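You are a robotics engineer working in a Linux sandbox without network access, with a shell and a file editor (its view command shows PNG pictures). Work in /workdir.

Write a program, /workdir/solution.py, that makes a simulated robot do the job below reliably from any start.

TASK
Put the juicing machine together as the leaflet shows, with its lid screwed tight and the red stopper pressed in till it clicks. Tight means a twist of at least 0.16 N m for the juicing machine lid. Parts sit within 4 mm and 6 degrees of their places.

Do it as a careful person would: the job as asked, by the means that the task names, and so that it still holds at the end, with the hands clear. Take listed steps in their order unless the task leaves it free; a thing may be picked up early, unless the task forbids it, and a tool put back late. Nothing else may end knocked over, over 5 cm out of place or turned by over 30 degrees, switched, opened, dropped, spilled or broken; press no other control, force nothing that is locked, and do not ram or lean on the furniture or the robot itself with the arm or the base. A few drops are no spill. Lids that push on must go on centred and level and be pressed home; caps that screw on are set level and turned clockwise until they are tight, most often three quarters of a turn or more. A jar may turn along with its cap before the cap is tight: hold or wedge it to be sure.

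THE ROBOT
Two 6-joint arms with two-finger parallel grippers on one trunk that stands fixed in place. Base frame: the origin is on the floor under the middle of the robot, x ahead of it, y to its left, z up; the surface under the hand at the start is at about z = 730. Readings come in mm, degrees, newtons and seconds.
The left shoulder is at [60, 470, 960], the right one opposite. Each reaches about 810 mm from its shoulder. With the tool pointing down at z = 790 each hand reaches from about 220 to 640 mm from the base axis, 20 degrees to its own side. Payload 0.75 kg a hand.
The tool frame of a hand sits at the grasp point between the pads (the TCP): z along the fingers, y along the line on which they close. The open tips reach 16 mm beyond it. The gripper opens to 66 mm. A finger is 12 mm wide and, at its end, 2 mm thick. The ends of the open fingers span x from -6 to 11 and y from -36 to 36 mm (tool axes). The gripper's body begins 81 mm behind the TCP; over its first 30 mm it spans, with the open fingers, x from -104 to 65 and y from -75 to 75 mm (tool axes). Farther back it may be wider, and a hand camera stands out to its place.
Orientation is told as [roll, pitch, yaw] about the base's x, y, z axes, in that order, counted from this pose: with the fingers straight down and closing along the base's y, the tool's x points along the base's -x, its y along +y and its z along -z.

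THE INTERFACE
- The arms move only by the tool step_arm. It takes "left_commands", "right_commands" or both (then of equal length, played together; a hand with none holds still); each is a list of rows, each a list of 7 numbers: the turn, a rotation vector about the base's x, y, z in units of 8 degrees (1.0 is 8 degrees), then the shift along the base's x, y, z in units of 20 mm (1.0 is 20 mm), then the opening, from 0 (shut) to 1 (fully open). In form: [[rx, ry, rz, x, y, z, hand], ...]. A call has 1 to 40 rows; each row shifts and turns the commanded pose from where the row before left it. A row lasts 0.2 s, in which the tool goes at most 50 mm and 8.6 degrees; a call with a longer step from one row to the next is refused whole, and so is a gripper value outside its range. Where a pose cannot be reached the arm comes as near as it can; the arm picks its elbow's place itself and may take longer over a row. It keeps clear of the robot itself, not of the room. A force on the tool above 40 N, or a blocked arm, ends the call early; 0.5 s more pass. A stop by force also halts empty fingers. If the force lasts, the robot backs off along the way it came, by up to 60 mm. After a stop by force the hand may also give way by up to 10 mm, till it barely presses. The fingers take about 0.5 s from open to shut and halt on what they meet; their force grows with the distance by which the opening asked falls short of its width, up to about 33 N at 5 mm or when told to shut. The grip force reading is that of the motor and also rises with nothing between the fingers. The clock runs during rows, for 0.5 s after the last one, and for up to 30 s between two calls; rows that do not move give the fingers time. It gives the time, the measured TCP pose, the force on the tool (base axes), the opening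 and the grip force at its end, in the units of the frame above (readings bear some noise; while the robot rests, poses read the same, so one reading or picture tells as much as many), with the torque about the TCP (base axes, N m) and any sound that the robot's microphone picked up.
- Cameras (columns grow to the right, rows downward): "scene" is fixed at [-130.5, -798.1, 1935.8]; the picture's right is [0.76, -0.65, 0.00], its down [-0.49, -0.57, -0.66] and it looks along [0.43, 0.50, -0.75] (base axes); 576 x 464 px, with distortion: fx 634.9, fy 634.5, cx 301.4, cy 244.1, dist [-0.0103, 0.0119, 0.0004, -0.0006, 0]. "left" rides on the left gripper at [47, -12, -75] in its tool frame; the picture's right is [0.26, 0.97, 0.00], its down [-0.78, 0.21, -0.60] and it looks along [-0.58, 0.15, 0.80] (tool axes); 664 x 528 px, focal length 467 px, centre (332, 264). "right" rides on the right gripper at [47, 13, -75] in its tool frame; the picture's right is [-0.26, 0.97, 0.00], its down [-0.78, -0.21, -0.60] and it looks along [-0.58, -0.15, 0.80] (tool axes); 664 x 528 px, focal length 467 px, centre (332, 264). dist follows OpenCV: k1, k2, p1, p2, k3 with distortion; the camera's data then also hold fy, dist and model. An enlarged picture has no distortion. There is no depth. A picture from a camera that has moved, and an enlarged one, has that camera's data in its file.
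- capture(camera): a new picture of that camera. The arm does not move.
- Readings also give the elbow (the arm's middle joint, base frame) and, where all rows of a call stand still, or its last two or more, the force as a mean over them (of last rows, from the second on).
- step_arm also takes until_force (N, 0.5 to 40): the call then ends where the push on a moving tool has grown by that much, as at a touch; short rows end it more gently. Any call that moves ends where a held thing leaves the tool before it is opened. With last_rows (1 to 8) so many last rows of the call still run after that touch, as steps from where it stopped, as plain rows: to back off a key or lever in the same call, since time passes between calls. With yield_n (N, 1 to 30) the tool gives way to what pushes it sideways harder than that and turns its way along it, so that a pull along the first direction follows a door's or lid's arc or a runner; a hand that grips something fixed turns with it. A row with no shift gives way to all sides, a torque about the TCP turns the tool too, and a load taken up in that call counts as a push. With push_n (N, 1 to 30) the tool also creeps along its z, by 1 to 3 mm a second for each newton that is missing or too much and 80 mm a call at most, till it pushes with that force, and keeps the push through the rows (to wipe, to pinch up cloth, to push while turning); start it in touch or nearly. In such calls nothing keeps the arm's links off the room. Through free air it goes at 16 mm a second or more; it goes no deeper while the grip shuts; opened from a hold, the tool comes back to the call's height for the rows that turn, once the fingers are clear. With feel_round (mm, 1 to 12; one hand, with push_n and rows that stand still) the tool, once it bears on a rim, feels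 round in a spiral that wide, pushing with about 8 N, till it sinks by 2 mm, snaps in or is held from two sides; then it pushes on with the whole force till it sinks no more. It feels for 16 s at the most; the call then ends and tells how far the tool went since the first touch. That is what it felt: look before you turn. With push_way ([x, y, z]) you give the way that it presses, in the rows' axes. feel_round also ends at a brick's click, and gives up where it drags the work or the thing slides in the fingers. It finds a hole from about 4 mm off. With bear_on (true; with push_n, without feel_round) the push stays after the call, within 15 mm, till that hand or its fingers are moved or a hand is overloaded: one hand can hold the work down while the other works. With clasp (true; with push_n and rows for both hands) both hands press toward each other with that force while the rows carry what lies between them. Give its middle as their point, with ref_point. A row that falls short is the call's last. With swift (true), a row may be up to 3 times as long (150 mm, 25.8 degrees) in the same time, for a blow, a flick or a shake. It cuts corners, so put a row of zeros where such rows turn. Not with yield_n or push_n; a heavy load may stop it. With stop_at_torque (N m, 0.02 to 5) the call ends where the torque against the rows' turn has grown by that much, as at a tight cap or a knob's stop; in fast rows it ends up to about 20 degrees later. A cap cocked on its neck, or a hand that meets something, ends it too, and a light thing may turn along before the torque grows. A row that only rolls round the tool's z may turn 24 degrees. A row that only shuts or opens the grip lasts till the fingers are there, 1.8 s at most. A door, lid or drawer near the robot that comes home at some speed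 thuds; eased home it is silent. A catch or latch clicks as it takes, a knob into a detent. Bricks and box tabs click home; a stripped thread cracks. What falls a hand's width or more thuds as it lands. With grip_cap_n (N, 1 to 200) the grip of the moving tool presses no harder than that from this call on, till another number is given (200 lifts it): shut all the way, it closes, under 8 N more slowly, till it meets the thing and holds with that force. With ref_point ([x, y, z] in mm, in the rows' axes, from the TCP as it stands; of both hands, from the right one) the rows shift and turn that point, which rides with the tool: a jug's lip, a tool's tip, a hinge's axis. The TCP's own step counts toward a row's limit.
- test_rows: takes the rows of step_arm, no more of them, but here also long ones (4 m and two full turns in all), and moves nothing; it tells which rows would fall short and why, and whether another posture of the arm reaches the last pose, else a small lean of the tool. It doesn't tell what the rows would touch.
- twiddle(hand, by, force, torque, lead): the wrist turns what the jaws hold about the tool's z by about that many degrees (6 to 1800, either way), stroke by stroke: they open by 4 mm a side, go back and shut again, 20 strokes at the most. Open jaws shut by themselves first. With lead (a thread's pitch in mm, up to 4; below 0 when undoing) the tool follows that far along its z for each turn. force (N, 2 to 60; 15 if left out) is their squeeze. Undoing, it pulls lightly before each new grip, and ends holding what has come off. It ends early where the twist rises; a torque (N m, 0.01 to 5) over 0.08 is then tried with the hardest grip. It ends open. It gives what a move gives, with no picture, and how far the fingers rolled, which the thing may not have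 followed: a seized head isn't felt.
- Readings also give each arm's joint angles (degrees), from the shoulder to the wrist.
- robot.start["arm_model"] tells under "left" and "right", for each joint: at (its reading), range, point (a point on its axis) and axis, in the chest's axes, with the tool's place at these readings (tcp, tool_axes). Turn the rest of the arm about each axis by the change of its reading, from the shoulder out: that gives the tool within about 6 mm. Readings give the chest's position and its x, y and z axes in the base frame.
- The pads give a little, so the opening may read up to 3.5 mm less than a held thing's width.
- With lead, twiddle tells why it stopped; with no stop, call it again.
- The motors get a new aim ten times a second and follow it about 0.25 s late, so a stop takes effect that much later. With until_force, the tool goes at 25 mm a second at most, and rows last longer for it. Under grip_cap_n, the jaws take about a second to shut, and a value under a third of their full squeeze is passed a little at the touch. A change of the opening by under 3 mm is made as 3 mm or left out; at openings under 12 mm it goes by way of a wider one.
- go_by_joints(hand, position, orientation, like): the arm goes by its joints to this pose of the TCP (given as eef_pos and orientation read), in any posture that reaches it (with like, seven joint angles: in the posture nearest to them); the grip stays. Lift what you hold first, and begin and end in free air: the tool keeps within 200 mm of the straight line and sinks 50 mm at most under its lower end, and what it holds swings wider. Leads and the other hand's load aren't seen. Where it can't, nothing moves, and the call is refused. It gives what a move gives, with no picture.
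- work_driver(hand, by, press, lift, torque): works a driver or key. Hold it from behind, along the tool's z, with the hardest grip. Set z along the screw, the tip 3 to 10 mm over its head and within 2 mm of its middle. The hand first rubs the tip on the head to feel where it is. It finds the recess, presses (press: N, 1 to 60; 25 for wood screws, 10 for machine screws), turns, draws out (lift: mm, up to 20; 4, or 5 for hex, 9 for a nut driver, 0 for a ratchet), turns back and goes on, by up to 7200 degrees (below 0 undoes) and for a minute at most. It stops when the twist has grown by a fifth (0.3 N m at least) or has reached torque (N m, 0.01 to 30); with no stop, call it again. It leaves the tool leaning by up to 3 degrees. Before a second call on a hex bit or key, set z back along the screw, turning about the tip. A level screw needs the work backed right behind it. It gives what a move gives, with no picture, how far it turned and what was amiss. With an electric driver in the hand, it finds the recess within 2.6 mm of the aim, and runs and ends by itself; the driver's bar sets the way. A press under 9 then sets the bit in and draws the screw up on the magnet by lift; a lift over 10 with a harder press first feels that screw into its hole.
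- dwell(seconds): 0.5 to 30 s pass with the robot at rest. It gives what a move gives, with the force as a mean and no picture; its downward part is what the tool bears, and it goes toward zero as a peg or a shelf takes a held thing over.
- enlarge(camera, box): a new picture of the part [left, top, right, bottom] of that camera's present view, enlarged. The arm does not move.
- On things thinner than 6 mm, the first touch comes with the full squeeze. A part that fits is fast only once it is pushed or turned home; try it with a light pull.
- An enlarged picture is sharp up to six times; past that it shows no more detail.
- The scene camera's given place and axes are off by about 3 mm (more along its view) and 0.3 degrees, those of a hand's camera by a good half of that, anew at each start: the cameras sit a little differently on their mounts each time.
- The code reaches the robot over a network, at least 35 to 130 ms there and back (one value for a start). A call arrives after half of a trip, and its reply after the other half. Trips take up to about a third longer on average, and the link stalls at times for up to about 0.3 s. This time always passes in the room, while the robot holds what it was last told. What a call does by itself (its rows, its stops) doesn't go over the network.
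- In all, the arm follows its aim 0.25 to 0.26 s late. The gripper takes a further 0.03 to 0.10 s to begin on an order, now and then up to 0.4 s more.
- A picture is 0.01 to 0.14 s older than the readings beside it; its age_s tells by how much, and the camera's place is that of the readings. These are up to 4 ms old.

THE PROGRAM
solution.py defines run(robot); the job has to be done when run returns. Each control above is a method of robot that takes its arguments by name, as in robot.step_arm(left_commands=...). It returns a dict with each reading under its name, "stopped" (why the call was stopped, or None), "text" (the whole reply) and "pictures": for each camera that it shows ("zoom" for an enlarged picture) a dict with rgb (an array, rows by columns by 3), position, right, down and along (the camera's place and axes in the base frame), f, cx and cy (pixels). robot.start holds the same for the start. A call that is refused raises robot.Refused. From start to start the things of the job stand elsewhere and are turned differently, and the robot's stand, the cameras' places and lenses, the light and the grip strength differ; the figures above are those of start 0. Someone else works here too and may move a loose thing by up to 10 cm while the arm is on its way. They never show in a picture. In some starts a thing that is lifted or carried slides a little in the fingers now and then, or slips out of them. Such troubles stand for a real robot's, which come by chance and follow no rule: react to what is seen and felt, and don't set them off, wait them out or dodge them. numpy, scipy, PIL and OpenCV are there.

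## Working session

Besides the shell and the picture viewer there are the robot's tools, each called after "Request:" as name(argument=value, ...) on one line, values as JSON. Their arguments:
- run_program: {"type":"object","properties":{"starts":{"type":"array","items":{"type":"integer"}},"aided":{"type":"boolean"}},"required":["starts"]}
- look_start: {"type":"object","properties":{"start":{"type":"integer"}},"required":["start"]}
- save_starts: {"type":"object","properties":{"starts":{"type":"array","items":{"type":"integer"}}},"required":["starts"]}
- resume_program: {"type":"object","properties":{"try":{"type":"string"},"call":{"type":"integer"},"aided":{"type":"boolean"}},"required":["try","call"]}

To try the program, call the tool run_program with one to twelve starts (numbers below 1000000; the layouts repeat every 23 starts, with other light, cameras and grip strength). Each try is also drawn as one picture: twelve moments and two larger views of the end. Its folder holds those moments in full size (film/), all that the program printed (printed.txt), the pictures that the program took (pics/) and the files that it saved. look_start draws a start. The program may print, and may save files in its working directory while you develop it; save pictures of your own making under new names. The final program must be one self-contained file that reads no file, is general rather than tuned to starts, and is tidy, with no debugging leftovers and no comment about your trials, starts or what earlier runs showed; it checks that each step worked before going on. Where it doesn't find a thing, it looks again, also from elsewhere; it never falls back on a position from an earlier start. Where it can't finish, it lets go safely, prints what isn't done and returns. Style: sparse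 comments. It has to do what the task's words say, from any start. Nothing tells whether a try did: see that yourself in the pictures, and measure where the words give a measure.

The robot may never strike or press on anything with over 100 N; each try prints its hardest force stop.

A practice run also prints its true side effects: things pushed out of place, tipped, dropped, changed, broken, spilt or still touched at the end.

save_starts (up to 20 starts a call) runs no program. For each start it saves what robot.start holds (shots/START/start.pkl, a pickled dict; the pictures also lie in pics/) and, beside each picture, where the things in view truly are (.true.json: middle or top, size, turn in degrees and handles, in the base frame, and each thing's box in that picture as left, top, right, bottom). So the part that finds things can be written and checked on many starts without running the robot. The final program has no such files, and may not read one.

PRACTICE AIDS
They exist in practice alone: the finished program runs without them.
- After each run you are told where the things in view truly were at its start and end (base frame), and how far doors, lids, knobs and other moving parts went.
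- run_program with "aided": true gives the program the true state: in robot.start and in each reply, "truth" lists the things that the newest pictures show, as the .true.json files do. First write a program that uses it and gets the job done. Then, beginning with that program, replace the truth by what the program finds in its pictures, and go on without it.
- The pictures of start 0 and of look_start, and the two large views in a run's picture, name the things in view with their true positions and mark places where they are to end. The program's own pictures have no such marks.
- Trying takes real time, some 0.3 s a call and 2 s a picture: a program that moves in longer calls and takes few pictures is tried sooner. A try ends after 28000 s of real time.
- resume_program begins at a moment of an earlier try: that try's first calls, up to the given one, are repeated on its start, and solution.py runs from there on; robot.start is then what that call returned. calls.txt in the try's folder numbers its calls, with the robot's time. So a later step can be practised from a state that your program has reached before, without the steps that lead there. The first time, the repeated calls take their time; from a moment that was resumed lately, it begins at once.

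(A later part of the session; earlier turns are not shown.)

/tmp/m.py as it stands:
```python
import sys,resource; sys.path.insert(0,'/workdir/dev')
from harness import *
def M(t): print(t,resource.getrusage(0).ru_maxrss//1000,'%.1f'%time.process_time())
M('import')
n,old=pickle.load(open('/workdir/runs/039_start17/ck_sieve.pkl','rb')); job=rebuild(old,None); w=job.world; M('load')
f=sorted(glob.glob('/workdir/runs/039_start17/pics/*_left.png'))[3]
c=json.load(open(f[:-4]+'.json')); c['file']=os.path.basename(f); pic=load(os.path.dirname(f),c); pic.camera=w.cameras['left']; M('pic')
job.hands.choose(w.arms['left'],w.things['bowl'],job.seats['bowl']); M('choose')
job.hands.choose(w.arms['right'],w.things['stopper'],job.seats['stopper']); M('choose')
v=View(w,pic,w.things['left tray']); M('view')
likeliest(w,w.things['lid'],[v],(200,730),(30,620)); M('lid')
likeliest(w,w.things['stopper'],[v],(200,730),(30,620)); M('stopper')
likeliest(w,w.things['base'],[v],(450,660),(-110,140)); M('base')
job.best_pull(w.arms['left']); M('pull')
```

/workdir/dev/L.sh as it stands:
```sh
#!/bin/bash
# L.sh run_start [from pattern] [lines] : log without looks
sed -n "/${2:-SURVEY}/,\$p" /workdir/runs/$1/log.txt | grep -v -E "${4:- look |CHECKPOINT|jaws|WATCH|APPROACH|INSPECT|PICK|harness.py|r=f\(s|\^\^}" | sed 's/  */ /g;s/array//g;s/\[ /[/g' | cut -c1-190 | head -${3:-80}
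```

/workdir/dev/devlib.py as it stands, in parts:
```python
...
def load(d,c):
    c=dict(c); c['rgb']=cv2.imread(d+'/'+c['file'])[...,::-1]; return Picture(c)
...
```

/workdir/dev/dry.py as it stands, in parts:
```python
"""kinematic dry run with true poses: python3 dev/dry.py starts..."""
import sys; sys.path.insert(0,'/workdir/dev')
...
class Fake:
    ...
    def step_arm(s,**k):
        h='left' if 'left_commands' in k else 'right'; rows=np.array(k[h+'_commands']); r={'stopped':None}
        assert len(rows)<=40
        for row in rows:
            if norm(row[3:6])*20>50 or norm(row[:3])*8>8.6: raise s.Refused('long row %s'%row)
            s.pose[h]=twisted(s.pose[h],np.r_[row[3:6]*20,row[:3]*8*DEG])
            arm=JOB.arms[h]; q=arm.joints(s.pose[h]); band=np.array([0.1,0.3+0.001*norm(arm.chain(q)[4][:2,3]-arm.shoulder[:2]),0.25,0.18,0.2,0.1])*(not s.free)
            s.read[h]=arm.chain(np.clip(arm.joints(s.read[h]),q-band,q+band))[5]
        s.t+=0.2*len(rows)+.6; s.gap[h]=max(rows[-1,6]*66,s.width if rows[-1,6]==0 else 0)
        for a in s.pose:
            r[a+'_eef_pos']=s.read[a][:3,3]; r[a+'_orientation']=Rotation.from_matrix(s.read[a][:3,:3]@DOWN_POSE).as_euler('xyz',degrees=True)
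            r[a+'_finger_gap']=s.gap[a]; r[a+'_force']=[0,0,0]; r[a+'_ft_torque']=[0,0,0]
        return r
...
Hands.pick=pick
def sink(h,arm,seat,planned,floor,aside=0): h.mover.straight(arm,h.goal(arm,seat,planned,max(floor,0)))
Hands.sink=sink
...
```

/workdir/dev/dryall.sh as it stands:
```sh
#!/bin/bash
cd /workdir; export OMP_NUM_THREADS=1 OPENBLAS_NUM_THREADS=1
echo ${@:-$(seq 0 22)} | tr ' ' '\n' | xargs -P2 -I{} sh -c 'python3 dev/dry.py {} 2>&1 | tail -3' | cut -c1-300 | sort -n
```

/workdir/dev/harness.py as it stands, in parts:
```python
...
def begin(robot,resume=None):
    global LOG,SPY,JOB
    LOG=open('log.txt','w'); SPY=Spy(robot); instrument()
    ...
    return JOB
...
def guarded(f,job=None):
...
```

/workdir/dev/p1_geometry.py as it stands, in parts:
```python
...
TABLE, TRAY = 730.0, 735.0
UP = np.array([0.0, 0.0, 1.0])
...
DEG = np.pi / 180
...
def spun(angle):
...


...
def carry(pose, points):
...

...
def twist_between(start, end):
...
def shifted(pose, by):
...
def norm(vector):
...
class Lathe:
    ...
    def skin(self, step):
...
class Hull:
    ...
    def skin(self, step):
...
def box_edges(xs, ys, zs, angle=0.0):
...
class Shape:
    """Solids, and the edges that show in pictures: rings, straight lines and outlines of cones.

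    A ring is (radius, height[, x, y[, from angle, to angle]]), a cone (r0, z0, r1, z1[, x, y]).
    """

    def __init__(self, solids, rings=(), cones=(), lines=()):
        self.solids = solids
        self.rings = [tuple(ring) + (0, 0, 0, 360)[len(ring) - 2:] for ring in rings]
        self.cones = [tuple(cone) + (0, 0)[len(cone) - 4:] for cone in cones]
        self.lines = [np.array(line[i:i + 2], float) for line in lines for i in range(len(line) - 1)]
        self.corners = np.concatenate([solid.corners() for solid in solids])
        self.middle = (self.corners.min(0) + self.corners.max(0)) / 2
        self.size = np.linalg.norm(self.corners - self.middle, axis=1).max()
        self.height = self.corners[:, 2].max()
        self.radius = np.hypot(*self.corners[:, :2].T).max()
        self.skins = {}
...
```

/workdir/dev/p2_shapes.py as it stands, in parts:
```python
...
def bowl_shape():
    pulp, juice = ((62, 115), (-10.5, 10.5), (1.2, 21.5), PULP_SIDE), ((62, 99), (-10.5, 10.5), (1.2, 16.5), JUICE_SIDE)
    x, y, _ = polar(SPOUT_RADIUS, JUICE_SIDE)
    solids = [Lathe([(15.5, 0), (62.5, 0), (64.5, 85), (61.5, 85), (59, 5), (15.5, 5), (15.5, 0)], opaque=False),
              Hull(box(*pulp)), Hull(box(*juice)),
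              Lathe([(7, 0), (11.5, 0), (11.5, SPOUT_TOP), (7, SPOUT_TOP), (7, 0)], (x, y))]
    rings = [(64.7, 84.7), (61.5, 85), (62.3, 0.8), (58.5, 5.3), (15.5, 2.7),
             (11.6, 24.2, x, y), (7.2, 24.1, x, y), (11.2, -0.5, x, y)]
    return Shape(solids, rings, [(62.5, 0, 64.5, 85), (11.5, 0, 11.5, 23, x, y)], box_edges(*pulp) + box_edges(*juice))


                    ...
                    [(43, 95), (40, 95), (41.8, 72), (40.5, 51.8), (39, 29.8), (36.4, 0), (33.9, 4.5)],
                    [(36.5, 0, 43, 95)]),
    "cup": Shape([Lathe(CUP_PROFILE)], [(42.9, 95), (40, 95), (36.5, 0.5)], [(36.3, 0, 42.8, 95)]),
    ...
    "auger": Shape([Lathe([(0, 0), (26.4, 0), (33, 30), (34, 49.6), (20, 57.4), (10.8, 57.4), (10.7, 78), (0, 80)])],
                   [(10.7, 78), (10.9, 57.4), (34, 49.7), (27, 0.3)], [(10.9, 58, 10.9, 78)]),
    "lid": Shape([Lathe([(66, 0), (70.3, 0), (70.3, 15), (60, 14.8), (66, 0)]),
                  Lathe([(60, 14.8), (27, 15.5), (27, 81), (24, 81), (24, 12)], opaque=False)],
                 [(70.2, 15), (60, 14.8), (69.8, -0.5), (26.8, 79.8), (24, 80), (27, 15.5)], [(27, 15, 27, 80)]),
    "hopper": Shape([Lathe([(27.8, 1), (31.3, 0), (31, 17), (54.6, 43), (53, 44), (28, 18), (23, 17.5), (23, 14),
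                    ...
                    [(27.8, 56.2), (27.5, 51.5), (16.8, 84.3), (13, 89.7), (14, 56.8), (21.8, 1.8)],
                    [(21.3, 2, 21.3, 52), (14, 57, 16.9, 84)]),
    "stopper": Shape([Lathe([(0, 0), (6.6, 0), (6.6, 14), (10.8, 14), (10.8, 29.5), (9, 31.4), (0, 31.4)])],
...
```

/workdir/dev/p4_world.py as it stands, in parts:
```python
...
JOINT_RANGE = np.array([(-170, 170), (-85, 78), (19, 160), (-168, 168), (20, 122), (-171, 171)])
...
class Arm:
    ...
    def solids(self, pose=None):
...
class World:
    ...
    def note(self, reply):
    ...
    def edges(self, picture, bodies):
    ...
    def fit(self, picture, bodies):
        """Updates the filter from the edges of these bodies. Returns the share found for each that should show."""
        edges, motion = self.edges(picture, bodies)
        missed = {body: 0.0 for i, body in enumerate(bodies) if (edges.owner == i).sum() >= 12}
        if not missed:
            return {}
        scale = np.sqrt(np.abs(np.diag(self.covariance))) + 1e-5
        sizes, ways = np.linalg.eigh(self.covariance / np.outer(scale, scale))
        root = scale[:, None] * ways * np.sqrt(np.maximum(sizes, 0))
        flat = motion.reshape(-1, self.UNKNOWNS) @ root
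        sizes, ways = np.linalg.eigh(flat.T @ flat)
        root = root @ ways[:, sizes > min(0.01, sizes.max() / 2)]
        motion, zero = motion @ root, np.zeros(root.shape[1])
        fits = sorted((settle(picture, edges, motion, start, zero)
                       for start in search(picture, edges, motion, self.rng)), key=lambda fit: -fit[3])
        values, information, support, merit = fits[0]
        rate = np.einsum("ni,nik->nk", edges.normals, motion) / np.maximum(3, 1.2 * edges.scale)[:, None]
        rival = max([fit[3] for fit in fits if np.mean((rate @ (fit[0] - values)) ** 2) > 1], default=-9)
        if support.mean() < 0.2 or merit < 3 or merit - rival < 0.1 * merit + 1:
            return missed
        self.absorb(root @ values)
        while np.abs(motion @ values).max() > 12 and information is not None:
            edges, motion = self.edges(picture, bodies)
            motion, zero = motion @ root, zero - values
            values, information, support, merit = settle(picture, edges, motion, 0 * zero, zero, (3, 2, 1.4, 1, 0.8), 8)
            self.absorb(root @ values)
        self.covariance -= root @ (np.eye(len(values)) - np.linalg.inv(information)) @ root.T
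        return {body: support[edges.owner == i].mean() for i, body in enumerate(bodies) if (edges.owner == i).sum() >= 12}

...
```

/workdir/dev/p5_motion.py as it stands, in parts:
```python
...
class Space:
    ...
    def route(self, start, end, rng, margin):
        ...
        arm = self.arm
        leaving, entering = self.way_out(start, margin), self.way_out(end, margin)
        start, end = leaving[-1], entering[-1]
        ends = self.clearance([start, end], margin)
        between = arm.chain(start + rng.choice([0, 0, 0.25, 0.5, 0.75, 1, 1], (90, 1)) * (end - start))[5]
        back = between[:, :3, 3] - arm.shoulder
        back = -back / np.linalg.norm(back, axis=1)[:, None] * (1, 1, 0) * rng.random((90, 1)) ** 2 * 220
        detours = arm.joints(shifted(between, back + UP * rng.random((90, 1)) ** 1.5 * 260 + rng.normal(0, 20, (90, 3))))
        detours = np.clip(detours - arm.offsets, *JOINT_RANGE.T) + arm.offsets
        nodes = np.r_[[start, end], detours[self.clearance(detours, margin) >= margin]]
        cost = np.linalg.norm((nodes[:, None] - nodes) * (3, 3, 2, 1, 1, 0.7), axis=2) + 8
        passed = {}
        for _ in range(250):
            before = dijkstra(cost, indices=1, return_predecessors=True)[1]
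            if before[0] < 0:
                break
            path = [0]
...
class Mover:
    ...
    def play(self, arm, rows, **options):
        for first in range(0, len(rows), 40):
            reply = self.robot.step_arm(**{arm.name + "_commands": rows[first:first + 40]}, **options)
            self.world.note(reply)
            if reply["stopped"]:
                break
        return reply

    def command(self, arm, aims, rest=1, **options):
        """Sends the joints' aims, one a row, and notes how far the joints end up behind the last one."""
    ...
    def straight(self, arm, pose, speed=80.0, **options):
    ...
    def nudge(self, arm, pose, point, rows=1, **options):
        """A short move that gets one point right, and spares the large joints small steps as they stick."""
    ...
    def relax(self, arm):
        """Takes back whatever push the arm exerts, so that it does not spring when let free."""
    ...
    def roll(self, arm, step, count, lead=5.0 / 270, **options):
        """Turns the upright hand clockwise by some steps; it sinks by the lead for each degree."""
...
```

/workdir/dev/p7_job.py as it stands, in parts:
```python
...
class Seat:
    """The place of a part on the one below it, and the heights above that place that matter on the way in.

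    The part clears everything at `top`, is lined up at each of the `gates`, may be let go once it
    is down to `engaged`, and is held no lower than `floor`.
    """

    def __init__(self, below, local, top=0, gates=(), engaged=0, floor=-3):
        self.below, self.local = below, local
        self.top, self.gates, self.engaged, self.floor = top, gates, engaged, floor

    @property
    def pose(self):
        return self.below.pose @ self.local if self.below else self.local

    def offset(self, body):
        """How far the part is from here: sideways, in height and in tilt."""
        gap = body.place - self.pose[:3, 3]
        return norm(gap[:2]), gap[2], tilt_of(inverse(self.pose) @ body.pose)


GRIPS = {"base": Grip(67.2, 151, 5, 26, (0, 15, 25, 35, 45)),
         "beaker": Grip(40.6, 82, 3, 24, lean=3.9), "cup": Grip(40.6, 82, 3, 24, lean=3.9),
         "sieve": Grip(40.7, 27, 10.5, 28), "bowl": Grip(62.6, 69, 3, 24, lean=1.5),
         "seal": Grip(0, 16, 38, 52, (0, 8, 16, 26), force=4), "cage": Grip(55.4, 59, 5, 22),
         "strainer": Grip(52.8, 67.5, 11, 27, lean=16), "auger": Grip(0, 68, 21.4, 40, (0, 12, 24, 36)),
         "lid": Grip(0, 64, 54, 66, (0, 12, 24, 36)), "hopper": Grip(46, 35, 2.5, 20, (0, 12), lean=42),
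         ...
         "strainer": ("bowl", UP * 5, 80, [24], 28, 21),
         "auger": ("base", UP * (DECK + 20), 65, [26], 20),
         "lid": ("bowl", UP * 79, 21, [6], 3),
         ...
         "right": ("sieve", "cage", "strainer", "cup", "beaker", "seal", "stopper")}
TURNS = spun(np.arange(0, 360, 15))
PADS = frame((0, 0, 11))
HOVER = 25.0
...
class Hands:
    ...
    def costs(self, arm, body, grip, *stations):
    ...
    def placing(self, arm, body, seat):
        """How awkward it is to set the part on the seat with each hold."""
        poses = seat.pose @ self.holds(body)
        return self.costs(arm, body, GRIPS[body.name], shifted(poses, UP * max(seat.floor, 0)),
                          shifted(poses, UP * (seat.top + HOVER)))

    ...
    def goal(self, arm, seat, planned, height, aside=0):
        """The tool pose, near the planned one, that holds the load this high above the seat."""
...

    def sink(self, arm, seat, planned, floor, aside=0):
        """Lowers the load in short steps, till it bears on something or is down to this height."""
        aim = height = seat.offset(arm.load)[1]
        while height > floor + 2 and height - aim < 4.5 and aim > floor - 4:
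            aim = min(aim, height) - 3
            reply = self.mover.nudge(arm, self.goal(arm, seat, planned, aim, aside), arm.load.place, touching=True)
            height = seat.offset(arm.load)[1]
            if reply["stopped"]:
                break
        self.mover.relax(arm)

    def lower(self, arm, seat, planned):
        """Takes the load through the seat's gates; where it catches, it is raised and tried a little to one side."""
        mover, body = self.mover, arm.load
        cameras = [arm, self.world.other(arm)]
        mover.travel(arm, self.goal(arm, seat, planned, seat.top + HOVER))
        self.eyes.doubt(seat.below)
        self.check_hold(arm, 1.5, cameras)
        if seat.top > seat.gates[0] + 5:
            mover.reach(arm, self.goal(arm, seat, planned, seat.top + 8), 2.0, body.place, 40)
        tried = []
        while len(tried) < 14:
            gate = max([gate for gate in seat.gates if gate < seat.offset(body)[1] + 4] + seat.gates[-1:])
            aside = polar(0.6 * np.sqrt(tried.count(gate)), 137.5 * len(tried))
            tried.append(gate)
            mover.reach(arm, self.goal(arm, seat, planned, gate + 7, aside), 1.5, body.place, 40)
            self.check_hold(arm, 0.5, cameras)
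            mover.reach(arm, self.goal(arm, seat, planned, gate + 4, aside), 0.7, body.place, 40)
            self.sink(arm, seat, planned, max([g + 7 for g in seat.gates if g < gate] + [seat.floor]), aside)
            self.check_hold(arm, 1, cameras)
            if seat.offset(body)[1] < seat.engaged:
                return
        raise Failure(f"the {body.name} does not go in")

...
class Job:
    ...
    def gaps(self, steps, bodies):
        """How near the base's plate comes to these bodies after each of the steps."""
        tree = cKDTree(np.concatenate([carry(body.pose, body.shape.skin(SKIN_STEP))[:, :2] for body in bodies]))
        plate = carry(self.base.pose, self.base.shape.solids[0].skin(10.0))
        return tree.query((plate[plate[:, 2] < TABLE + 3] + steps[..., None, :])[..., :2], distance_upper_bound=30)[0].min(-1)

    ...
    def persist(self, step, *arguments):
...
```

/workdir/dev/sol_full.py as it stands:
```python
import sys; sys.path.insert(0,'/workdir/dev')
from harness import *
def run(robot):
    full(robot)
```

```bash
cd /workdir; python3 - <<'E'
import re
def sub(f,a,b,n=1):
    s=open(f).read(); assert s.count(a)>=1,(f,a); open(f,'w').write(s.replace(a,b) if n==0 else s.replace(a,b,n))
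# clarity
sub('dev/p1_geometry.py','''a cone (r0, z0, r1, z1[, x, y]).
    """

    def __init__(self, solids, rings=(), cones=(), lines=()):
        self.solids = solids''','''a cone (r0, z0, r1, z1[, x, y]).
    The contrast is below one for clear and glossy things, whose edges show only in part.
    """

    def __init__(self, solids, rings=(), cones=(), lines=(), contrast=1.0):
        self.solids, self.contrast = solids, contrast''')
sub('dev/p2_shapes.py','''    return Shape(solids, rings, [(62.5, 0, 64.5, 85), (11.5, 0, 11.5, 23, x, y)], box_edges(*pulp) + box_edges(*juice))''',
'''    cones = [(62.5, 0, 64.5, 85), (11.5, 0, 11.5, 23, x, y)]
    return Shape(solids, rings, cones, box_edges(*pulp) + box_edges(*juice), contrast=0.6)''')
sub('dev/p2_shapes.py','''[(36.5, 0, 43, 95)]),''','''[(36.5, 0, 43, 95)], contrast=0.5),''')
sub('dev/p2_shapes.py','''[(10.9, 58, 10.9, 78)]),''','''[(10.9, 58, 10.9, 78)], contrast=0.75),''')
sub('dev/p2_shapes.py','''(27, 15.5)], [(27, 15, 27, 80)]),''','''(27, 15.5)], [(27, 15, 27, 80)],
                 contrast=0.85),''')
sub('dev/p2_shapes.py','''(14, 57, 16.9, 84)]),''','''(14, 57, 16.9, 84)], contrast=0.85),''')
sub('dev/p4_world.py','''        if support.mean() < 0.2 or merit''','''        contrast = np.array([body.shape.contrast for body in bodies])
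        if (support / contrast[edges.owner]).mean() < 0.2 or merit''')
sub('dev/p4_world.py','''        return {body: support[edges.owner == i].mean() for i, body in enumerate(bodies) if (edges.owner == i).sum() >= 12}''',
'''        return {body: support[edges.owner == i].mean() / contrast[i]
                for i, body in enumerate(bodies) if (edges.owner == i).sum() >= 12}''')
# reach
sub('dev/p5_motion.py','''np.clip(detours - arm.offsets, *JOINT_RANGE.T) + arm.offsets''','''np.clip(detours - arm.offsets, *(JOINT_RANGE + (8, -8)).T) + arm.offsets''')
sub('dev/p5_motion.py','''            self.world.note(reply)
            if reply["stopped"]:
                break
        return reply''','''            self.world.note(reply)
            if "out of reach" in reply["text"]:
                reply = dict(reply, stopped="out of reach")
            if reply["stopped"]:
                break
        return reply''')
sub('dev/dry.py',"r={'stopped':None}","r={'stopped':None,'text':''}")
# memory
sub('dev/p7_job.py','''        plate = carry(self.base.pose, self.base.shape.solids[0].skin(10.0))
        return tree.query((plate[plate[:, 2] < TABLE + 3] + steps[..., None, :])[..., :2], distance_upper_bound=30)[0].min(-1)''',
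'''        rim = np.concatenate([np.linspace(a, b, int(norm(b - a) / 8) + 2) for a, b in self.base.shape.lines if a[2] < 5])
        rim = carry(self.base.pose, rim)[:, :2] + steps[..., None, :2]
        return tree.query(rim, distance_upper_bound=30)[0].min(-1)''')
# auger
sub('dev/p7_job.py','''    is down to `engaged`, and is held no lower than `floor`.
    """

    def __init__(self, below, local, top=0, gates=(), engaged=0, floor=-3):
        self.below, self.local = below, local
        self.top, self.gates, self.engaged, self.floor = top, gates, engaged, floor''',
'''    is down to `engaged`, and is held no lower than `floor`. It may have to be turned by up to
    `swivel` before it fits.
    """

    def __init__(self, below, local, top=0, gates=(), engaged=0, floor=-3, swivel=0):
        self.below, self.local = below, local
        self.top, self.gates, self.engaged, self.floor, self.swivel = top, gates, engaged, floor, swivel''')
sub('dev/p7_job.py','''65, [26], 20),''','''65, [26], 19, -3, 60),''')
sub('dev/p7_job.py','''        return self.costs(arm, body, GRIPS[body.name], shifted(poses, UP * max(seat.floor, 0)),
                          shifted(poses, UP * (seat.top + HOVER)))''','''        cost = self.costs(arm, body, GRIPS[body.name], shifted(poses, UP * max(seat.floor, 0)),
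                          shifted(poses, UP * (seat.top + HOVER)))
        return np.max([np.roll(cost, -steps, 0) for steps in range(seat.swivel // TURN_STEP + 1)], axis=0)''')
sub('dev/p7_job.py','''TURNS = spun(np.arange(0, 360, 15))''','''TURN_STEP = 15
TURNS = spun(np.arange(0, 360, TURN_STEP))''')
sub('dev/p7_job.py','''    def sink(self, arm, seat, planned, floor, aside=0):
        """Lowers the load in short steps, till it bears on something or is down to this height."""
        aim = height = seat.offset(arm.load)[1]
        while height > floor + 2 and height - aim < 4.5 and aim > floor - 4:
            aim = min(aim, height) - 3
            reply = self.mover.nudge(arm, self.goal(arm, seat, planned, aim, aside), arm.load.place, touching=True)
            height = seat.offset(arm.load)[1]
            if reply["stopped"]:
                break
        self.mover.relax(arm)
''','''    def sink(self, arm, seat, planned, floor, aside=0, swivel=0):
        """Lowers the load in short steps, till it bears on something or is down to this height.

        Where it bears too early, it is turned by up to the swivel. Returns the plan, turned likewise.
        """
        aim = height = seat.offset(arm.load)[1]
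        turns = [4.0 * np.sign(swivel)] * (abs(swivel) // 4)
        while height > floor + 2 and aim > floor - 4:
            if height - aim < 4.5:
                aim = min(aim, height) - 3
            elif turns and height > seat.engaged:
                planned = spun(turns.pop()) @ planned
            else:
                break
            reply = self.mover.nudge(arm, self.goal(arm, seat, planned, aim, aside), arm.load.place, touching=True)
            height = seat.offset(arm.load)[1]
            if reply["stopped"]:
                break
        self.mover.relax(arm)
        return planned
''')
sub('dev/p7_job.py','''        tried = []
        while''','''        tried, first = [], planned
        while''')
sub('dev/p7_job.py','''            self.sink(arm, seat, planned, max([g + 7 for g in seat.gates if g < gate] + [seat.floor]), aside)
''','''            floor = max([lower + 7 for lower in seat.gates if lower < gate] + [seat.floor])
            swivel = seat.swivel if twist_between(first, planned)[5] < 20 * DEG else -seat.swivel
            planned = self.sink(arm, seat, planned, floor, aside, swivel)
''')
sub('dev/dry.py','def sink(h,arm,seat,planned,floor,aside=0): h.mover.straight(arm,h.goal(arm,seat,planned,max(floor,0)))','def sink(h,arm,seat,planned,floor,aside=0,swivel=0): h.mover.straight(arm,h.goal(arm,seat,planned,max(floor,0))); return planned')
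E
python3 /tmp/m.py | tail -1; cat > solution.py <<'E'
import sys; sys.path.insert(0,'/workdir/dev')
from harness import *
def run(robot):
    job=begin(robot,'/workdir/runs/039_start0/ck_strainer.pkl')
    guarded(lambda:job.persist(job.install,job.things['auger']),job)
E
grep CHECKPOINT runs/039_start0/log.txt | tr '\n' ';'
```

```text
pull 178 2.0
  96 #64 CHECKPOINT pull; 147 #110 CHECKPOINT cup; 210 #162 CHECKPOINT beaker; 256 #208 CHECKPOINT sieve; 317 #261 CHECKPOINT bowl; 423 #358 CHECKPOINT seal; 481 #414 CHECKPOINT cage; 530 #460 CHECKPOINT strainer;1872 #2069 CHECKPOINT end;
```

Request:
resume_program(try="039_start0", call=460, aided=true)

```text
start 0: the program ran to its end; ended at 594 s after 58 calls; force stops 0; side effects: none; picture: runs/040_start0/film.png
truly, at the start (base frame, mm): juicing machine base middle [484.0, -5.0, 823.0], turned -84.0 degrees; pulp cup middle [399.0, -449.0, 782.0], turned 63.0 degrees; juice beaker middle [476.0, -228.0, 782.0], turned -90.0 degrees; froth sieve middle [392.0, -329.0, 750.0], turned -90.0 degrees; juicing bowl middle [564.0, 390.0, 777.0], turned -87.0 degrees; shaft seal middle [484.0, -332.0, 744.0], turned -49.0 degrees; wiper cage middle [601.0, -253.0, 766.0], turned -90.0 degrees; strainer basket middle [602.0, -403.0, 772.0], turned -90.0 degrees; juicing auger middle [477.0, 229.0, 775.0], turned -87.0 degrees; feed hopper middle [602.0, 236.0, 757.0], turned -87.0 degrees; food pusher middle [359.0, 240.0, 780.0], turned 98.0 degrees; juicing machine lid middle [398.0, 388.0, 775.0], turned -87.0 degrees; spout stopper middle [255.0, -331.0, 741.0], turned -58.0 degrees; juicing machine fittings tray middle [502.0, -328.0, 734.0], turned -90.0 degrees
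truly, at the end (base frame, mm): juicing machine base middle [317.0, -36.0, 823.0], turned -91.0 degrees; pulp cup middle [253.0, 36.0, 789.0], turned 171.0 degrees; juice beaker middle [252.0, -107.0, 788.0], turned 100.0 degrees; froth sieve middle [253.0, -107.0, 825.0], turned -22.0 degrees; juicing bowl middle [338.0, -36.0, 912.0], turned -90.0 degrees; strainer basket middle [356.0, -36.0, 912.0], turned -130.0 degrees; juicing auger middle [357.0, -37.0, 929.0], turned -89.0 degrees; feed hopper middle [602.0, 236.0, 757.0], turned -87.0 degrees; food pusher middle [359.0, 240.0, 780.0], turned 98.0 degrees; juicing machine lid middle [398.0, 388.0, 775.0], turned -87.0 degrees; spout stopper middle [255.0, -331.0, 741.0], turned -58.0 degrees; juicing machine fittings tray middle [502.0, -328.0, 734.0], turned -90.0 degrees
```

```bash
cd /workdir; dev/L.sh 040_start0 "LOWER" 70 | cut -c1-150
```

```text
 560 #483 LOWER left
 565 #487 held auger 0.76 in base [10.3 -2.5] z 247.0 off 11.8 z 86.9 tilt 1.9 F [0. 0. -0.8] | true in base [12.5 -1.1] z [244. 328.] tilt 2 yaw 2
 569 #489 reach left [0.9 0.4 0.6] [0.1 0.1 0. ]
 572 #491 reach left [0.9 -1.2 -0.9] [0. 0.1 -0.3]
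 572 #494 held auger 0.72 in base [-0.2 -0. ] z 194.5 off 0.5 z 34.5 tilt 0.6 F [-1.2 2. -1.2] | true in base [2.5 0.7] z [193. 274.] tilt 0 yaw 3
 577 #498 reach left [-0.7 -0.1 -0.4] [0.4 0.1 0. ]
 578 #499 nudge left z 263.3 [0.2 -0.3 1.3] [0.5 0. 0.2] [1.7 -1.1 -0.4]
 579 #500 nudge left z 259.2 [0.5 -0.5 1.2] [0.6 0.1 0.2] [1.4 -1.9 -0.8]
 580 #501 nudge left z 258.9 [-0.6 -0.4 -2.6] [1. -0.5 -0.7] [0.9 -0.1 7.8]
 581 #502 nudge left z 252.1 [0.4 -1.5 1.2] [0.7 0.2 -0.2] [0.4 -2.2 -0.2]
 582 #503 nudge left z 250.4 [0.7 -1.1 -1.3] [0.5 0. -0.2] [-2.3 2.9 -2.7]
 583 #504 nudge left z 249.0 [0.5 -1.2 -2.9] [0.4 0.1 -0.1] [-1.7 1.2 -1.6]
 584 #505 nudge left z 245.8 [0.1 -0. -2.6] [0.5 -0.2 -0. ] [-2.1 2.7 -0.9]
 585 #506 nudge left z 240.8 [0.8 -0.9 -0.7] [0.6 -0.2 0.1] [0.9 -0.4 -0.7]
 586 #507 nudge left z 236.6 [-0.1 -1.1 0.5] [0.6 0.1 -0.4] [1.7 0.7 4.7]
 587 #508 nudge left z 236.5 [0.8 -1.2 -2.8] [0.5 0.1 0.2] [-3.1 4.3 -1.1]
 588 #509 nudge left z 236.6 [0.4 -1.2 -5.9] [0.6 -0.1 -0.1] [-4.4 5.9 2.9]
 589 #513 held auger 0.91 in base [0.4 -0.1] z 160.1 off 0.3 z 0.1 tilt 0.3 F [2.8 -2.5 0.8] | true in base [2.5 0.7] z [159. 240.] tilt 1 yaw 2
 589 #513 RELEASE left
 594 #515 LOCATE auger
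 594 #518 free auger 0.98 in base [-0.2 -0.4] z 160.1 off 0.4 z 0.1 tilt 0.6 | true in base [2.5 -0.3] z [159. 239.] tilt 0 yaw 2
 594 #518 TRUTH auger: true in base [2.5 -0.3] z [159. 239.] tilt 0 yaw 2;
 594 #518 cpu 7 mem 222
```

```bash
cd /workdir; cp dev/sol_full.py solution.py; free -m | head -2; dev/dryall.sh 0 7 | cut -c1-200
```

```text
               total        used        free      shared  buff/cache   available
Mem:            3984         304        3762          13          85        3680
0 base [374.  44.] t 631 cpu 23 move seal 484,-332>285,0; move seal 285,0>255,345
7 base [370.  44.] t 652 cpu 21 move seal 448,-180>285,0; move seal 285,0>285,345
```

Request:
run_program(starts=[1,2,3,4,6,7,8,9,13,16], aided=true)

```text
start 1: the program ran to its end; ended at 591 s after 506 calls; force stops 0; side effects: none; picture: runs/041_start1/film.png
truly, at the start (base frame, mm): juicing machine base middle [575.0, 52.0, 823.0], turned -84.0 degrees; pulp cup middle [532.0, -383.0, 782.0], turned -91.0 degrees; juice beaker middle [534.0, -183.0, 782.0], turned -91.0 degrees; froth sieve middle [448.0, -282.0, 750.0], turned -91.0 degrees; juicing bowl middle [614.0, 450.0, 777.0], turned -87.0 degrees; shaft seal middle [267.0, -129.0, 740.0], turned 99.0 degrees; wiper cage middle [659.0, -209.0, 766.0], turned -91.0 degrees; strainer basket middle [652.0, -373.0, 772.0], turned -3.0 degrees; juicing auger middle [526.0, 290.0, 775.0], turned -87.0 degrees; feed hopper middle [651.0, 296.0, 757.0], turned -87.0 degrees; food pusher middle [422.0, 304.0, 780.0], turned -87.0 degrees; juicing machine lid middle [448.0, 449.0, 775.0], turned -87.0 degrees; spout stopper middle [371.0, -379.0, 744.0], turned 179.0 degrees; juicing machine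 fittings tray middle [558.0, -283.0, 734.0], turned -91.0 degrees; juicing machine parts tray middle [543.0, 381.0, 734.0], turned -87.0 degrees
truly, at the end (base frame, mm): juicing machine base middle [410.0, 4.0, 823.0], turned -93.0 degrees; pulp cup middle [262.0, 110.0, 778.0], turned 23.0 degrees; juice beaker middle [263.0, -28.0, 783.0], turned 55.0 degrees; froth sieve middle [448.0, -282.0, 750.0], turned -91.0 degrees; juicing bowl middle [614.0, 450.0, 777.0], turned -87.0 degrees; shaft seal middle [303.0, 330.0, 740.0], turned -16.0 degrees; wiper cage middle [659.0, -209.0, 766.0], turned -91.0 degrees; strainer basket middle [652.0, -373.0, 772.0], turned -3.0 degrees; juicing auger middle [526.0, 290.0, 775.0], turned -87.0 degrees; feed hopper middle [651.0, 296.0, 757.0], turned -87.0 degrees; food pusher middle [422.0, 304.0, 780.0], turned -87.0 degrees; juicing machine lid middle [448.0, 449.0, 775.0], turned -87.0 degrees; spout stopper middle [371.0, -379.0, 744.0], turned 179.0 degrees; juicing machine fittings tray middle [558.0, -283.0, 734.0], turned -91.0 degrees
Failure gave up after 6 attempts

start 2: the program ran to its end; ended at 1113 s after 975 calls; force stops 1, the hardest at 44 N; side effects: none; picture: runs/041_start2/film.png
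truly, at the start (base frame, mm): juicing machine base middle [553.0, 98.0, 823.0], turned -92.0 degrees; pulp cup middle [538.0, -353.0, 782.0], turned -82.0 degrees; juice beaker middle [511.0, -155.0, 782.0], turned -82.0 degrees; froth sieve middle [440.0, -265.0, 750.0], turned -82.0 degrees; juicing bowl middle [607.0, 502.0, 777.0], turned -92.0 degrees; shaft seal middle [297.0, -203.0, 740.0], turned -174.0 degrees; wiper cage middle [638.0, -163.0, 766.0], turned -82.0 degrees; strainer basket middle [689.0, -335.0, 772.0], turned -69.0 degrees; juicing auger middle [505.0, 350.0, 775.0], turned -92.0 degrees; feed hopper middle [630.0, 346.0, 757.0], turned -92.0 degrees; food pusher middle [403.0, 374.0, 780.0], turned -92.0 degrees; juicing machine lid middle [441.0, 516.0, 775.0], turned -92.0 degrees; spout stopper middle [293.0, -292.0, 741.0], turned 140.0 degrees; juicing machine fittings tray middle [549.0, -250.0, 734.0], turned -82.0 degrees
truly, at the end (base frame, mm): juicing machine base middle [322.0, 44.0, 823.0], turned -90.0 degrees; pulp cup middle [257.0, 116.0, 789.0], turned 146.0 degrees; juice beaker middle [258.0, -30.0, 788.0], turned -175.0 degrees; froth sieve middle [257.0, -29.0, 825.0], turned -122.0 degrees; juicing bowl middle [344.0, 45.0, 912.0], turned -91.0 degrees; feed hopper middle [362.0, 44.0, 1031.0], turned 130.0 degrees; food pusher middle [362.0, 44.0, 1022.0], turned 161.0 degrees; juicing machine lid middle [362.0, 44.0, 985.0], turned -34.0 degrees; spout stopper middle [270.0, -16.0, 898.0], turned -178.0 degrees; juicing machine parts tray middle [531.0, 440.0, 734.0], turned -92.0 degrees; juicing machine fittings tray middle [549.0, -250.0, 734.0], turned -82.0 degrees

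start 3: the program ran to its end; ended at 995 s after 870 calls; force stops 0; side effects: none; picture: runs/041_start3/film.png
truly, at the start (base frame, mm): juicing machine base middle [529.0, -62.0, 823.0], turned -88.0 degrees; pulp cup middle [470.0, -465.0, 782.0], turned -90.0 degrees; juice beaker middle [470.0, -265.0, 782.0], turned -90.0 degrees; froth sieve middle [385.0, -365.0, 750.0], turned -90.0 degrees; juicing bowl middle [562.0, 375.0, 777.0], turned -86.0 degrees; shaft seal middle [252.0, -454.0, 740.0], turned -86.0 degrees; wiper cage middle [595.0, -290.0, 766.0], turned -90.0 degrees; strainer basket middle [618.0, -467.0, 772.0], turned 33.0 degrees; juicing auger middle [477.0, 213.0, 775.0], turned -86.0 degrees; feed hopper middle [602.0, 222.0, 757.0], turned -86.0 degrees; food pusher middle [373.0, 225.0, 780.0], turned -86.0 degrees; juicing machine lid middle [396.0, 370.0, 775.0], turned -86.0 degrees; spout stopper middle [269.0, -251.0, 741.0], turned -76.0 degrees; juicing machine fittings tray middle [495.0, -365.0, 734.0], turned -90.0 degrees; juicing machine parts tray middle [493.0, 304.0, 734.0], turned -86.0 degrees
truly, at the end (base frame, mm): juicing machine base middle [314.0, -36.0, 823.0], turned -98.0 degrees; pulp cup middle [260.0, 45.0, 789.0], turned -66.0 degrees; juice beaker middle [239.0, -97.0, 788.0], turned 108.0 degrees; froth sieve middle [240.0, -96.0, 825.0], turned -13.0 degrees; juicing bowl middle [334.0, -37.0, 912.0], turned -100.0 degrees; feed hopper middle [353.0, -41.0, 1031.0], turned -138.0 degrees; food pusher middle [353.0, -40.0, 1022.0], turned -166.0 degrees; juicing machine lid middle [352.0, -41.0, 985.0], turned -170.0 degrees; spout stopper middle [253.0, -88.0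, 898.0], turned -102.0 degrees; juicing machine fittings tray middle [495.0, -365.0, 734.0], turned -90.0 degrees; juicing machine parts tray middle [493.0, 304.0, 734.0], turned -86.0 degrees

start 4: the program ran to its end; ended at 707 s after 587 calls; force stops 0; side effects: slow lid is still touched; picture: runs/041_start4/film.png
truly, at the start (base frame, mm): juicing machine base middle [500.0, 47.0, 823.0], turned -85.0 degrees; pulp cup middle [523.0, -427.0, 782.0], turned -90.0 degrees; juice beaker middle [522.0, -227.0, 782.0], turned -90.0 degrees; froth sieve middle [437.0, -327.0, 750.0], turned -90.0 degrees; juicing bowl middle [613.0, 438.0, 777.0], turned -89.0 degrees; shaft seal middle [260.0, -98.0, 740.0], turned -55.0 degrees; wiper cage middle [647.0, -251.0, 766.0], turned -90.0 degrees; strainer basket middle [647.0, -401.0, 772.0], turned -90.0 degrees; juicing auger middle [520.0, 280.0, 775.0], turned -89.0 degrees; feed hopper middle [645.0, 283.0, 757.0], turned -89.0 degrees; food pusher middle [391.0, 307.0, 780.0], turned -123.0 degrees; juicing machine lid middle [446.0, 441.0, 775.0], turned -89.0 degrees; spout stopper middle [512.0, -313.0, 746.0], turned -86.0 degrees; juicing machine fittings tray middle [547.0, -327.0, 734.0], turned -90.0 degrees
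truly, at the end (base frame, mm): juicing machine base middle [331.0, -23.0, 823.0], turned -89.0 degrees; pulp cup middle [265.0, 49.0, 789.0], turned -58.0 degrees; juice beaker middle [267.0, -95.0, 788.0], turned -144.0 degrees; froth sieve middle [267.0, -96.0, 825.0], turned 176.0 degrees; juicing bowl middle [351.0, -23.0, 913.0], turned -90.0 degrees; strainer basket middle [369.0, -23.0, 912.0], turned -89.0 degrees; juicing auger middle [370.0, -23.0, 929.0], turned -34.0 degrees; feed hopper middle [645.0, 283.0, 757.0], turned -89.0 degrees; food pusher middle [391.0, 307.0, 780.0], turned -123.0 degrees; juicing machine lid middle [369.0, -23.0, 989.0], turned -29.0 degrees; spout stopper middle [510.0, -313.0, 746.0], turned -176.0 degrees; juicing machine fittings tray middle [547.0, -327.0, 734.0], turned -90.0 degrees
Failure gave up after 6 attempts

start 6: the program ran to its end; ended at 988 s after 819 calls; force stops 0; side effects: none; picture: runs/041_start6/film.png
truly, at the start (base frame, mm): juicing machine base middle [521.0, -64.0, 823.0], turned -88.0 degrees; pulp cup middle [481.0, -474.0, 782.0], turned -90.0 degrees; juice beaker middle [480.0, -274.0, 782.0], turned -90.0 degrees; froth sieve middle [276.0, -512.0, 745.0], turned 80.0 degrees; juicing bowl middle [567.0, 355.0, 777.0], turned -93.0 degrees; shaft seal middle [228.0, -327.0, 740.0], turned -78.0 degrees; wiper cage middle [605.0, -298.0, 766.0], turned -90.0 degrees; strainer basket middle [633.0, -469.0, 772.0], turned 145.0 degrees; juicing auger middle [463.0, 205.0, 775.0], turned -93.0 degrees; feed hopper middle [588.0, 198.0, 757.0], turned -93.0 degrees; food pusher middle [361.0, 230.0, 780.0], turned -93.0 degrees; juicing machine lid middle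 [402.0, 371.0, 775.0], turned -93.0 degrees; spout stopper middle [376.0, -449.0, 746.0], turned -78.0 degrees; juicing machine fittings tray middle [505.0, -374.0, 734.0], turned -90.0 degrees; juicing machine parts tray middle [490.0, 293.0, 734.0], turned -93.0 degrees
truly, at the end (base frame, mm): juicing machine base middle [320.0, -39.0, 823.0], turned -95.0 degrees; pulp cup middle [263.0, 39.0, 789.0], turned -152.0 degrees; juice beaker middle [248.0, -104.0, 788.0], turned 36.0 degrees; froth sieve middle [248.0, -104.0, 825.0], turned -104.0 degrees; juicing bowl middle [340.0, -39.0, 912.0], turned -97.0 degrees; feed hopper middle [358.0, -42.0, 1031.0], turned -128.0 degrees; food pusher middle [358.0, -42.0, 1022.0], turned 150.0 degrees; juicing machine lid middle [359.0, -42.0, 985.0], turned 6.0 degrees; spout stopper middle [261.0, -93.0, 898.0], turned -174.0 degrees; juicing machine parts tray middle [490.0, 293.0, 734.0], turned -93.0 degrees; juicing machine fittings tray middle [505.0, -374.0, 734.0], turned -90.0 degrees

start 7: the program ran to its end; ended at 1235 s after 1122 calls; force stops 1, the hardest at 49 N; side effects: none; picture: runs/041_start7/film.png
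truly, at the start (base frame, mm): juicing machine base middle [507.0, 45.0, 823.0], turned -88.0 degrees; pulp cup middle [518.0, -380.0, 782.0], turned -94.0 degrees; juice beaker middle [531.0, -181.0, 782.0], turned -94.0 degrees; froth sieve middle [300.0, -164.0, 745.0], turned -30.0 degrees; juicing bowl middle [614.0, 420.0, 777.0], turned -94.0 degrees; shaft seal middle [448.0, -180.0, 744.0], turned 92.0 degrees; wiper cage middle [654.0, -214.0, 766.0], turned -94.0 degrees; strainer basket middle [645.0, -363.0, 772.0], turned -94.0 degrees; juicing auger middle [507.0, 272.0, 775.0], turned -94.0 degrees; feed hopper middle [632.0, 263.0, 757.0], turned -94.0 degrees; food pusher middle [414.0, 312.0, 780.0], turned -11.0 degrees; juicing machine lid middle [449.0, 439.0, 775.0], turned -94.0 degrees; spout stopper middle [423.0, -415.0, 746.0], turned 22.0 degrees; juicing machine fittings tray middle [550.0, -282.0, 734.0], turned -94.0 degrees; juicing machine parts tray middle [535.0, 360.0, 734.0], turned -94.0 degrees
truly, at the end (base frame, mm): juicing machine base middle [322.0, 45.0, 823.0], turned -95.0 degrees; pulp cup middle [265.0, 123.0, 789.0], turned -77.0 degrees; juice beaker middle [252.0, -20.0, 788.0], turned -127.0 degrees; froth sieve middle [253.0, -19.0, 825.0], turned 179.0 degrees; juicing bowl middle [343.0, 45.0, 912.0], turned -96.0 degrees; feed hopper middle [362.0, 43.0, 1031.0], turned -168.0 degrees; food pusher middle [363.0, 43.0, 1022.0], turned -156.0 degrees; juicing machine lid middle [361.0, 42.0, 985.0], turned 94.0 degrees; spout stopper middle [264.0, -9.0, 912.0], turned 135.0 degrees; juicing machine parts tray middle [535.0, 360.0, 734.0], turned -94.0 degrees; juicing machine fittings tray middle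 [550.0, -282.0, 734.0], turned -94.0 degrees

start 8: the program ran to its end; ended at 923 s after 808 calls; force stops 0; side effects: none; picture: runs/041_start8/film.png
truly, at the start (base frame, mm): juicing machine base middle [486.0, -56.0, 823.0], turned -87.0 degrees; pulp cup middle [492.0, -472.0, 782.0], turned -87.0 degrees; juice beaker middle [480.0, -272.0, 782.0], turned -87.0 degrees; froth sieve middle [401.0, -377.0, 750.0], turned -87.0 degrees; juicing bowl middle [569.0, 331.0, 777.0], turned -90.0 degrees; shaft seal middle [379.0, -268.0, 744.0], turned -87.0 degrees; wiper cage middle [606.0, -290.0, 766.0], turned -87.0 degrees; strainer basket middle [615.0, -439.0, 772.0], turned -87.0 degrees; juicing auger middle [473.0, 175.0, 775.0], turned -90.0 degrees; feed hopper middle [598.0, 175.0, 757.0], turned -90.0 degrees; food pusher middle [349.0, 202.0, 780.0], turned -119.0 degrees; juicing machine lid middle [403.0, 338.0, 775.0], turned -90.0 degrees; spout stopper middle [267.0, -266.0, 741.0], turned 88.0 degrees; juicing machine parts tray middle [495.0, 265.0, 734.0], turned -90.0 degrees; juicing machine fittings tray middle [511.0, -371.0, 734.0], turned -87.0 degrees
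truly, at the end (base frame, mm): juicing machine base middle [324.0, -36.0, 823.0], turned -97.0 degrees; pulp cup middle [270.0, 44.0, 789.0], turned -101.0 degrees; juice beaker middle [251.0, -100.0, 788.0], turned -16.0 degrees; froth sieve middle [252.0, -99.0, 825.0], turned -128.0 degrees; juicing bowl middle [345.0, -38.0, 912.0], turned -100.0 degrees; feed hopper middle [363.0, -41.0, 1031.0], turned 145.0 degrees; food pusher middle [363.0, -41.0, 1022.0], turned -52.0 degrees; juicing machine lid middle [364.0, -42.0, 985.0], turned 50.0 degrees; spout stopper middle [264.0, -88.0, 898.0], turned -172.0 degrees; juicing machine fittings tray middle [511.0, -371.0, 734.0], turned -87.0 degrees; juicing machine parts tray middle [495.0, 265.0, 734.0], turned -90.0 degrees

start 9: the program ran to its end; ended at 891 s after 760 calls; force stops 0; side effects: none; picture: runs/041_start9/film.png
truly, at the start (base frame, mm): juicing machine base middle [460.0, -39.0, 823.0], turned -88.0 degrees; pulp cup middle [478.0, -476.0, 782.0], turned -92.0 degrees; juice beaker middle [483.0, -276.0, 782.0], turned -92.0 degrees; froth sieve middle [396.0, -374.0, 750.0], turned -92.0 degrees; juicing bowl middle [558.0, 369.0, 777.0], turned -88.0 degrees; shaft seal middle [271.0, -305.0, 740.0], turned -28.0 degrees; wiper cage middle [608.0, -305.0, 766.0], turned -92.0 degrees; strainer basket middle [617.0, -498.0, 772.0], turned 20.0 degrees; juicing auger middle [468.0, 210.0, 775.0], turned -88.0 degrees; feed hopper middle [593.0, 215.0, 757.0], turned -88.0 degrees; food pusher middle [364.0, 226.0, 780.0], turned -88.0 degrees; juicing machine lid middle [392.0, 370.0, 775.0], turned -88.0 degrees; spout stopper middle [479.0, -347.0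, 746.0], turned -13.0 degrees
truly, at the end (base frame, mm): juicing machine base middle [332.0, -37.0, 823.0], turned -99.0 degrees; pulp cup middle [280.0, 43.0, 789.0], turned -167.0 degrees; juice beaker middle [257.0, -97.0, 788.0], turned -62.0 degrees; froth sieve middle [258.0, -96.0, 825.0], turned 101.0 degrees; juicing bowl middle [353.0, -39.0, 912.0], turned -101.0 degrees; feed hopper middle [372.0, -44.0, 1031.0], turned 142.0 degrees; food pusher middle [373.0, -44.0, 1022.0], turned -30.0 degrees; juicing machine lid middle [372.0, -43.0, 985.0], turned 36.0 degrees; spout stopper middle [271.0, -87.0, 898.0], turned 172.0 degrees; juicing machine parts tray middle [486.0, 301.0, 734.0], turned -88.0 degrees; juicing machine fittings tray middle [506.0, -377.0, 734.0], turned -92.0 degrees

start 13: the program ran to its end; ended at 938 s after 800 calls; force stops 1, the hardest at 40 N; side effects: none; picture: runs/041_start13/film.png
truly, at the start (base frame, mm): juicing machine base middle [509.0, -58.0, 823.0], turned -87.0 degrees; pulp cup middle [480.0, -497.0, 782.0], turned -88.0 degrees; juice beaker middle [475.0, -297.0, 782.0], turned -88.0 degrees; froth sieve middle [393.0, -400.0, 750.0], turned -88.0 degrees; juicing bowl middle [570.0, 327.0, 777.0], turned -95.0 degrees; shaft seal middle [253.0, -307.0, 740.0], turned 3.0 degrees; wiper cage middle [601.0, -319.0, 766.0], turned -88.0 degrees; strainer basket middle [605.0, -469.0, 772.0], turned -88.0 degrees; juicing auger middle [461.0, 181.0, 775.0], turned -95.0 degrees; feed hopper middle [585.0, 170.0, 757.0], turned -95.0 degrees; food pusher middle [360.0, 210.0, 780.0], turned -95.0 degrees; juicing machine lid middle [405.0, 349.0, 775.0], turned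 -95.0 degrees; spout stopper middle [495.0, -382.0, 746.0], turned 48.0 degrees; juicing machine fittings tray middle [503.0, -397.0, 734.0], turned -88.0 degrees; juicing machine parts tray middle [490.0, 269.0, 734.0], turned -95.0 degrees
truly, at the end (base frame, mm): juicing machine base middle [333.0, -42.0, 823.0], turned -93.0 degrees; pulp cup middle [270.0, 34.0, 789.0], turned 114.0 degrees; juice beaker middle [265.0, -110.0, 788.0], turned 113.0 degrees; froth sieve middle [265.0, -109.0, 825.0], turned 158.0 degrees; juicing bowl middle [353.0, -42.0, 912.0], turned -95.0 degrees; feed hopper middle [371.0, -44.0, 1031.0], turned 143.0 degrees; juicing machine lid middle [372.0, -44.0, 985.0], turned 169.0 degrees; spout stopper middle [276.0, -98.0, 898.0], turned -176.0 degrees; juicing machine parts tray middle [490.0, 269.0, 734.0], turned -95.0 degrees; juicing machine fittings tray middle [503.0, -397.0, 734.0], turned -88.0 degrees

start 16: the program ran to its end; ended at 1063 s after 896 calls; force stops 1, the hardest at 41 N; side effects: none; picture: runs/041_start16/film.png
truly, at the start (base frame, mm): juicing machine base middle [498.0, 96.0, 823.0], turned -94.0 degrees; pulp cup middle [520.0, -315.0, 782.0], turned -90.0 degrees; juice beaker middle [520.0, -115.0, 782.0], turned -90.0 degrees; froth sieve middle [435.0, -215.0, 750.0], turned -90.0 degrees; juicing bowl middle [615.0, 504.0, 777.0], turned -87.0 degrees; shaft seal middle [324.0, -214.0, 740.0], turned 109.0 degrees; wiper cage middle [645.0, -140.0, 766.0], turned -90.0 degrees; strainer basket middle [645.0, -290.0, 772.0], turned -90.0 degrees; juicing auger middle [528.0, 365.0, 775.0], turned -179.0 degrees; feed hopper middle [651.0, 350.0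, 757.0], turned -87.0 degrees; food pusher middle [422.0, 360.0, 780.0], turned -87.0 degrees; juicing machine lid middle [448.0, 504.0, 775.0], turned -87.0 degrees; spout stopper middle [448.0, -143.0, 746.0], turned -103.0 degrees; juicing machine fittings tray middle [545.0, -215.0, 734.0], turned -90.0 degrees
truly, at the end (base frame, mm): juicing machine base middle [332.0, 55.0, 823.0], turned -94.0 degrees; pulp cup middle [273.0, 131.0, 789.0], turned 79.0 degrees; juice beaker middle [263.0, -11.0, 788.0], turned -135.0 degrees; froth sieve middle [265.0, -10.0, 825.0], turned 91.0 degrees; juicing bowl middle [353.0, 55.0, 912.0], turned -96.0 degrees; feed hopper middle [371.0, 53.0, 1031.0], turned -131.0 degrees; juicing machine lid middle [371.0, 53.0, 985.0], turned 162.0 degrees; spout stopper middle [275.0, 0.0, 898.0], turned -80.0 degrees; juicing machine parts tray middle [544.0, 436.0, 734.0], turned -87.0 degrees; juicing machine fittings tray middle [545.0, -215.0, 734.0], turned -90.0 degrees
```

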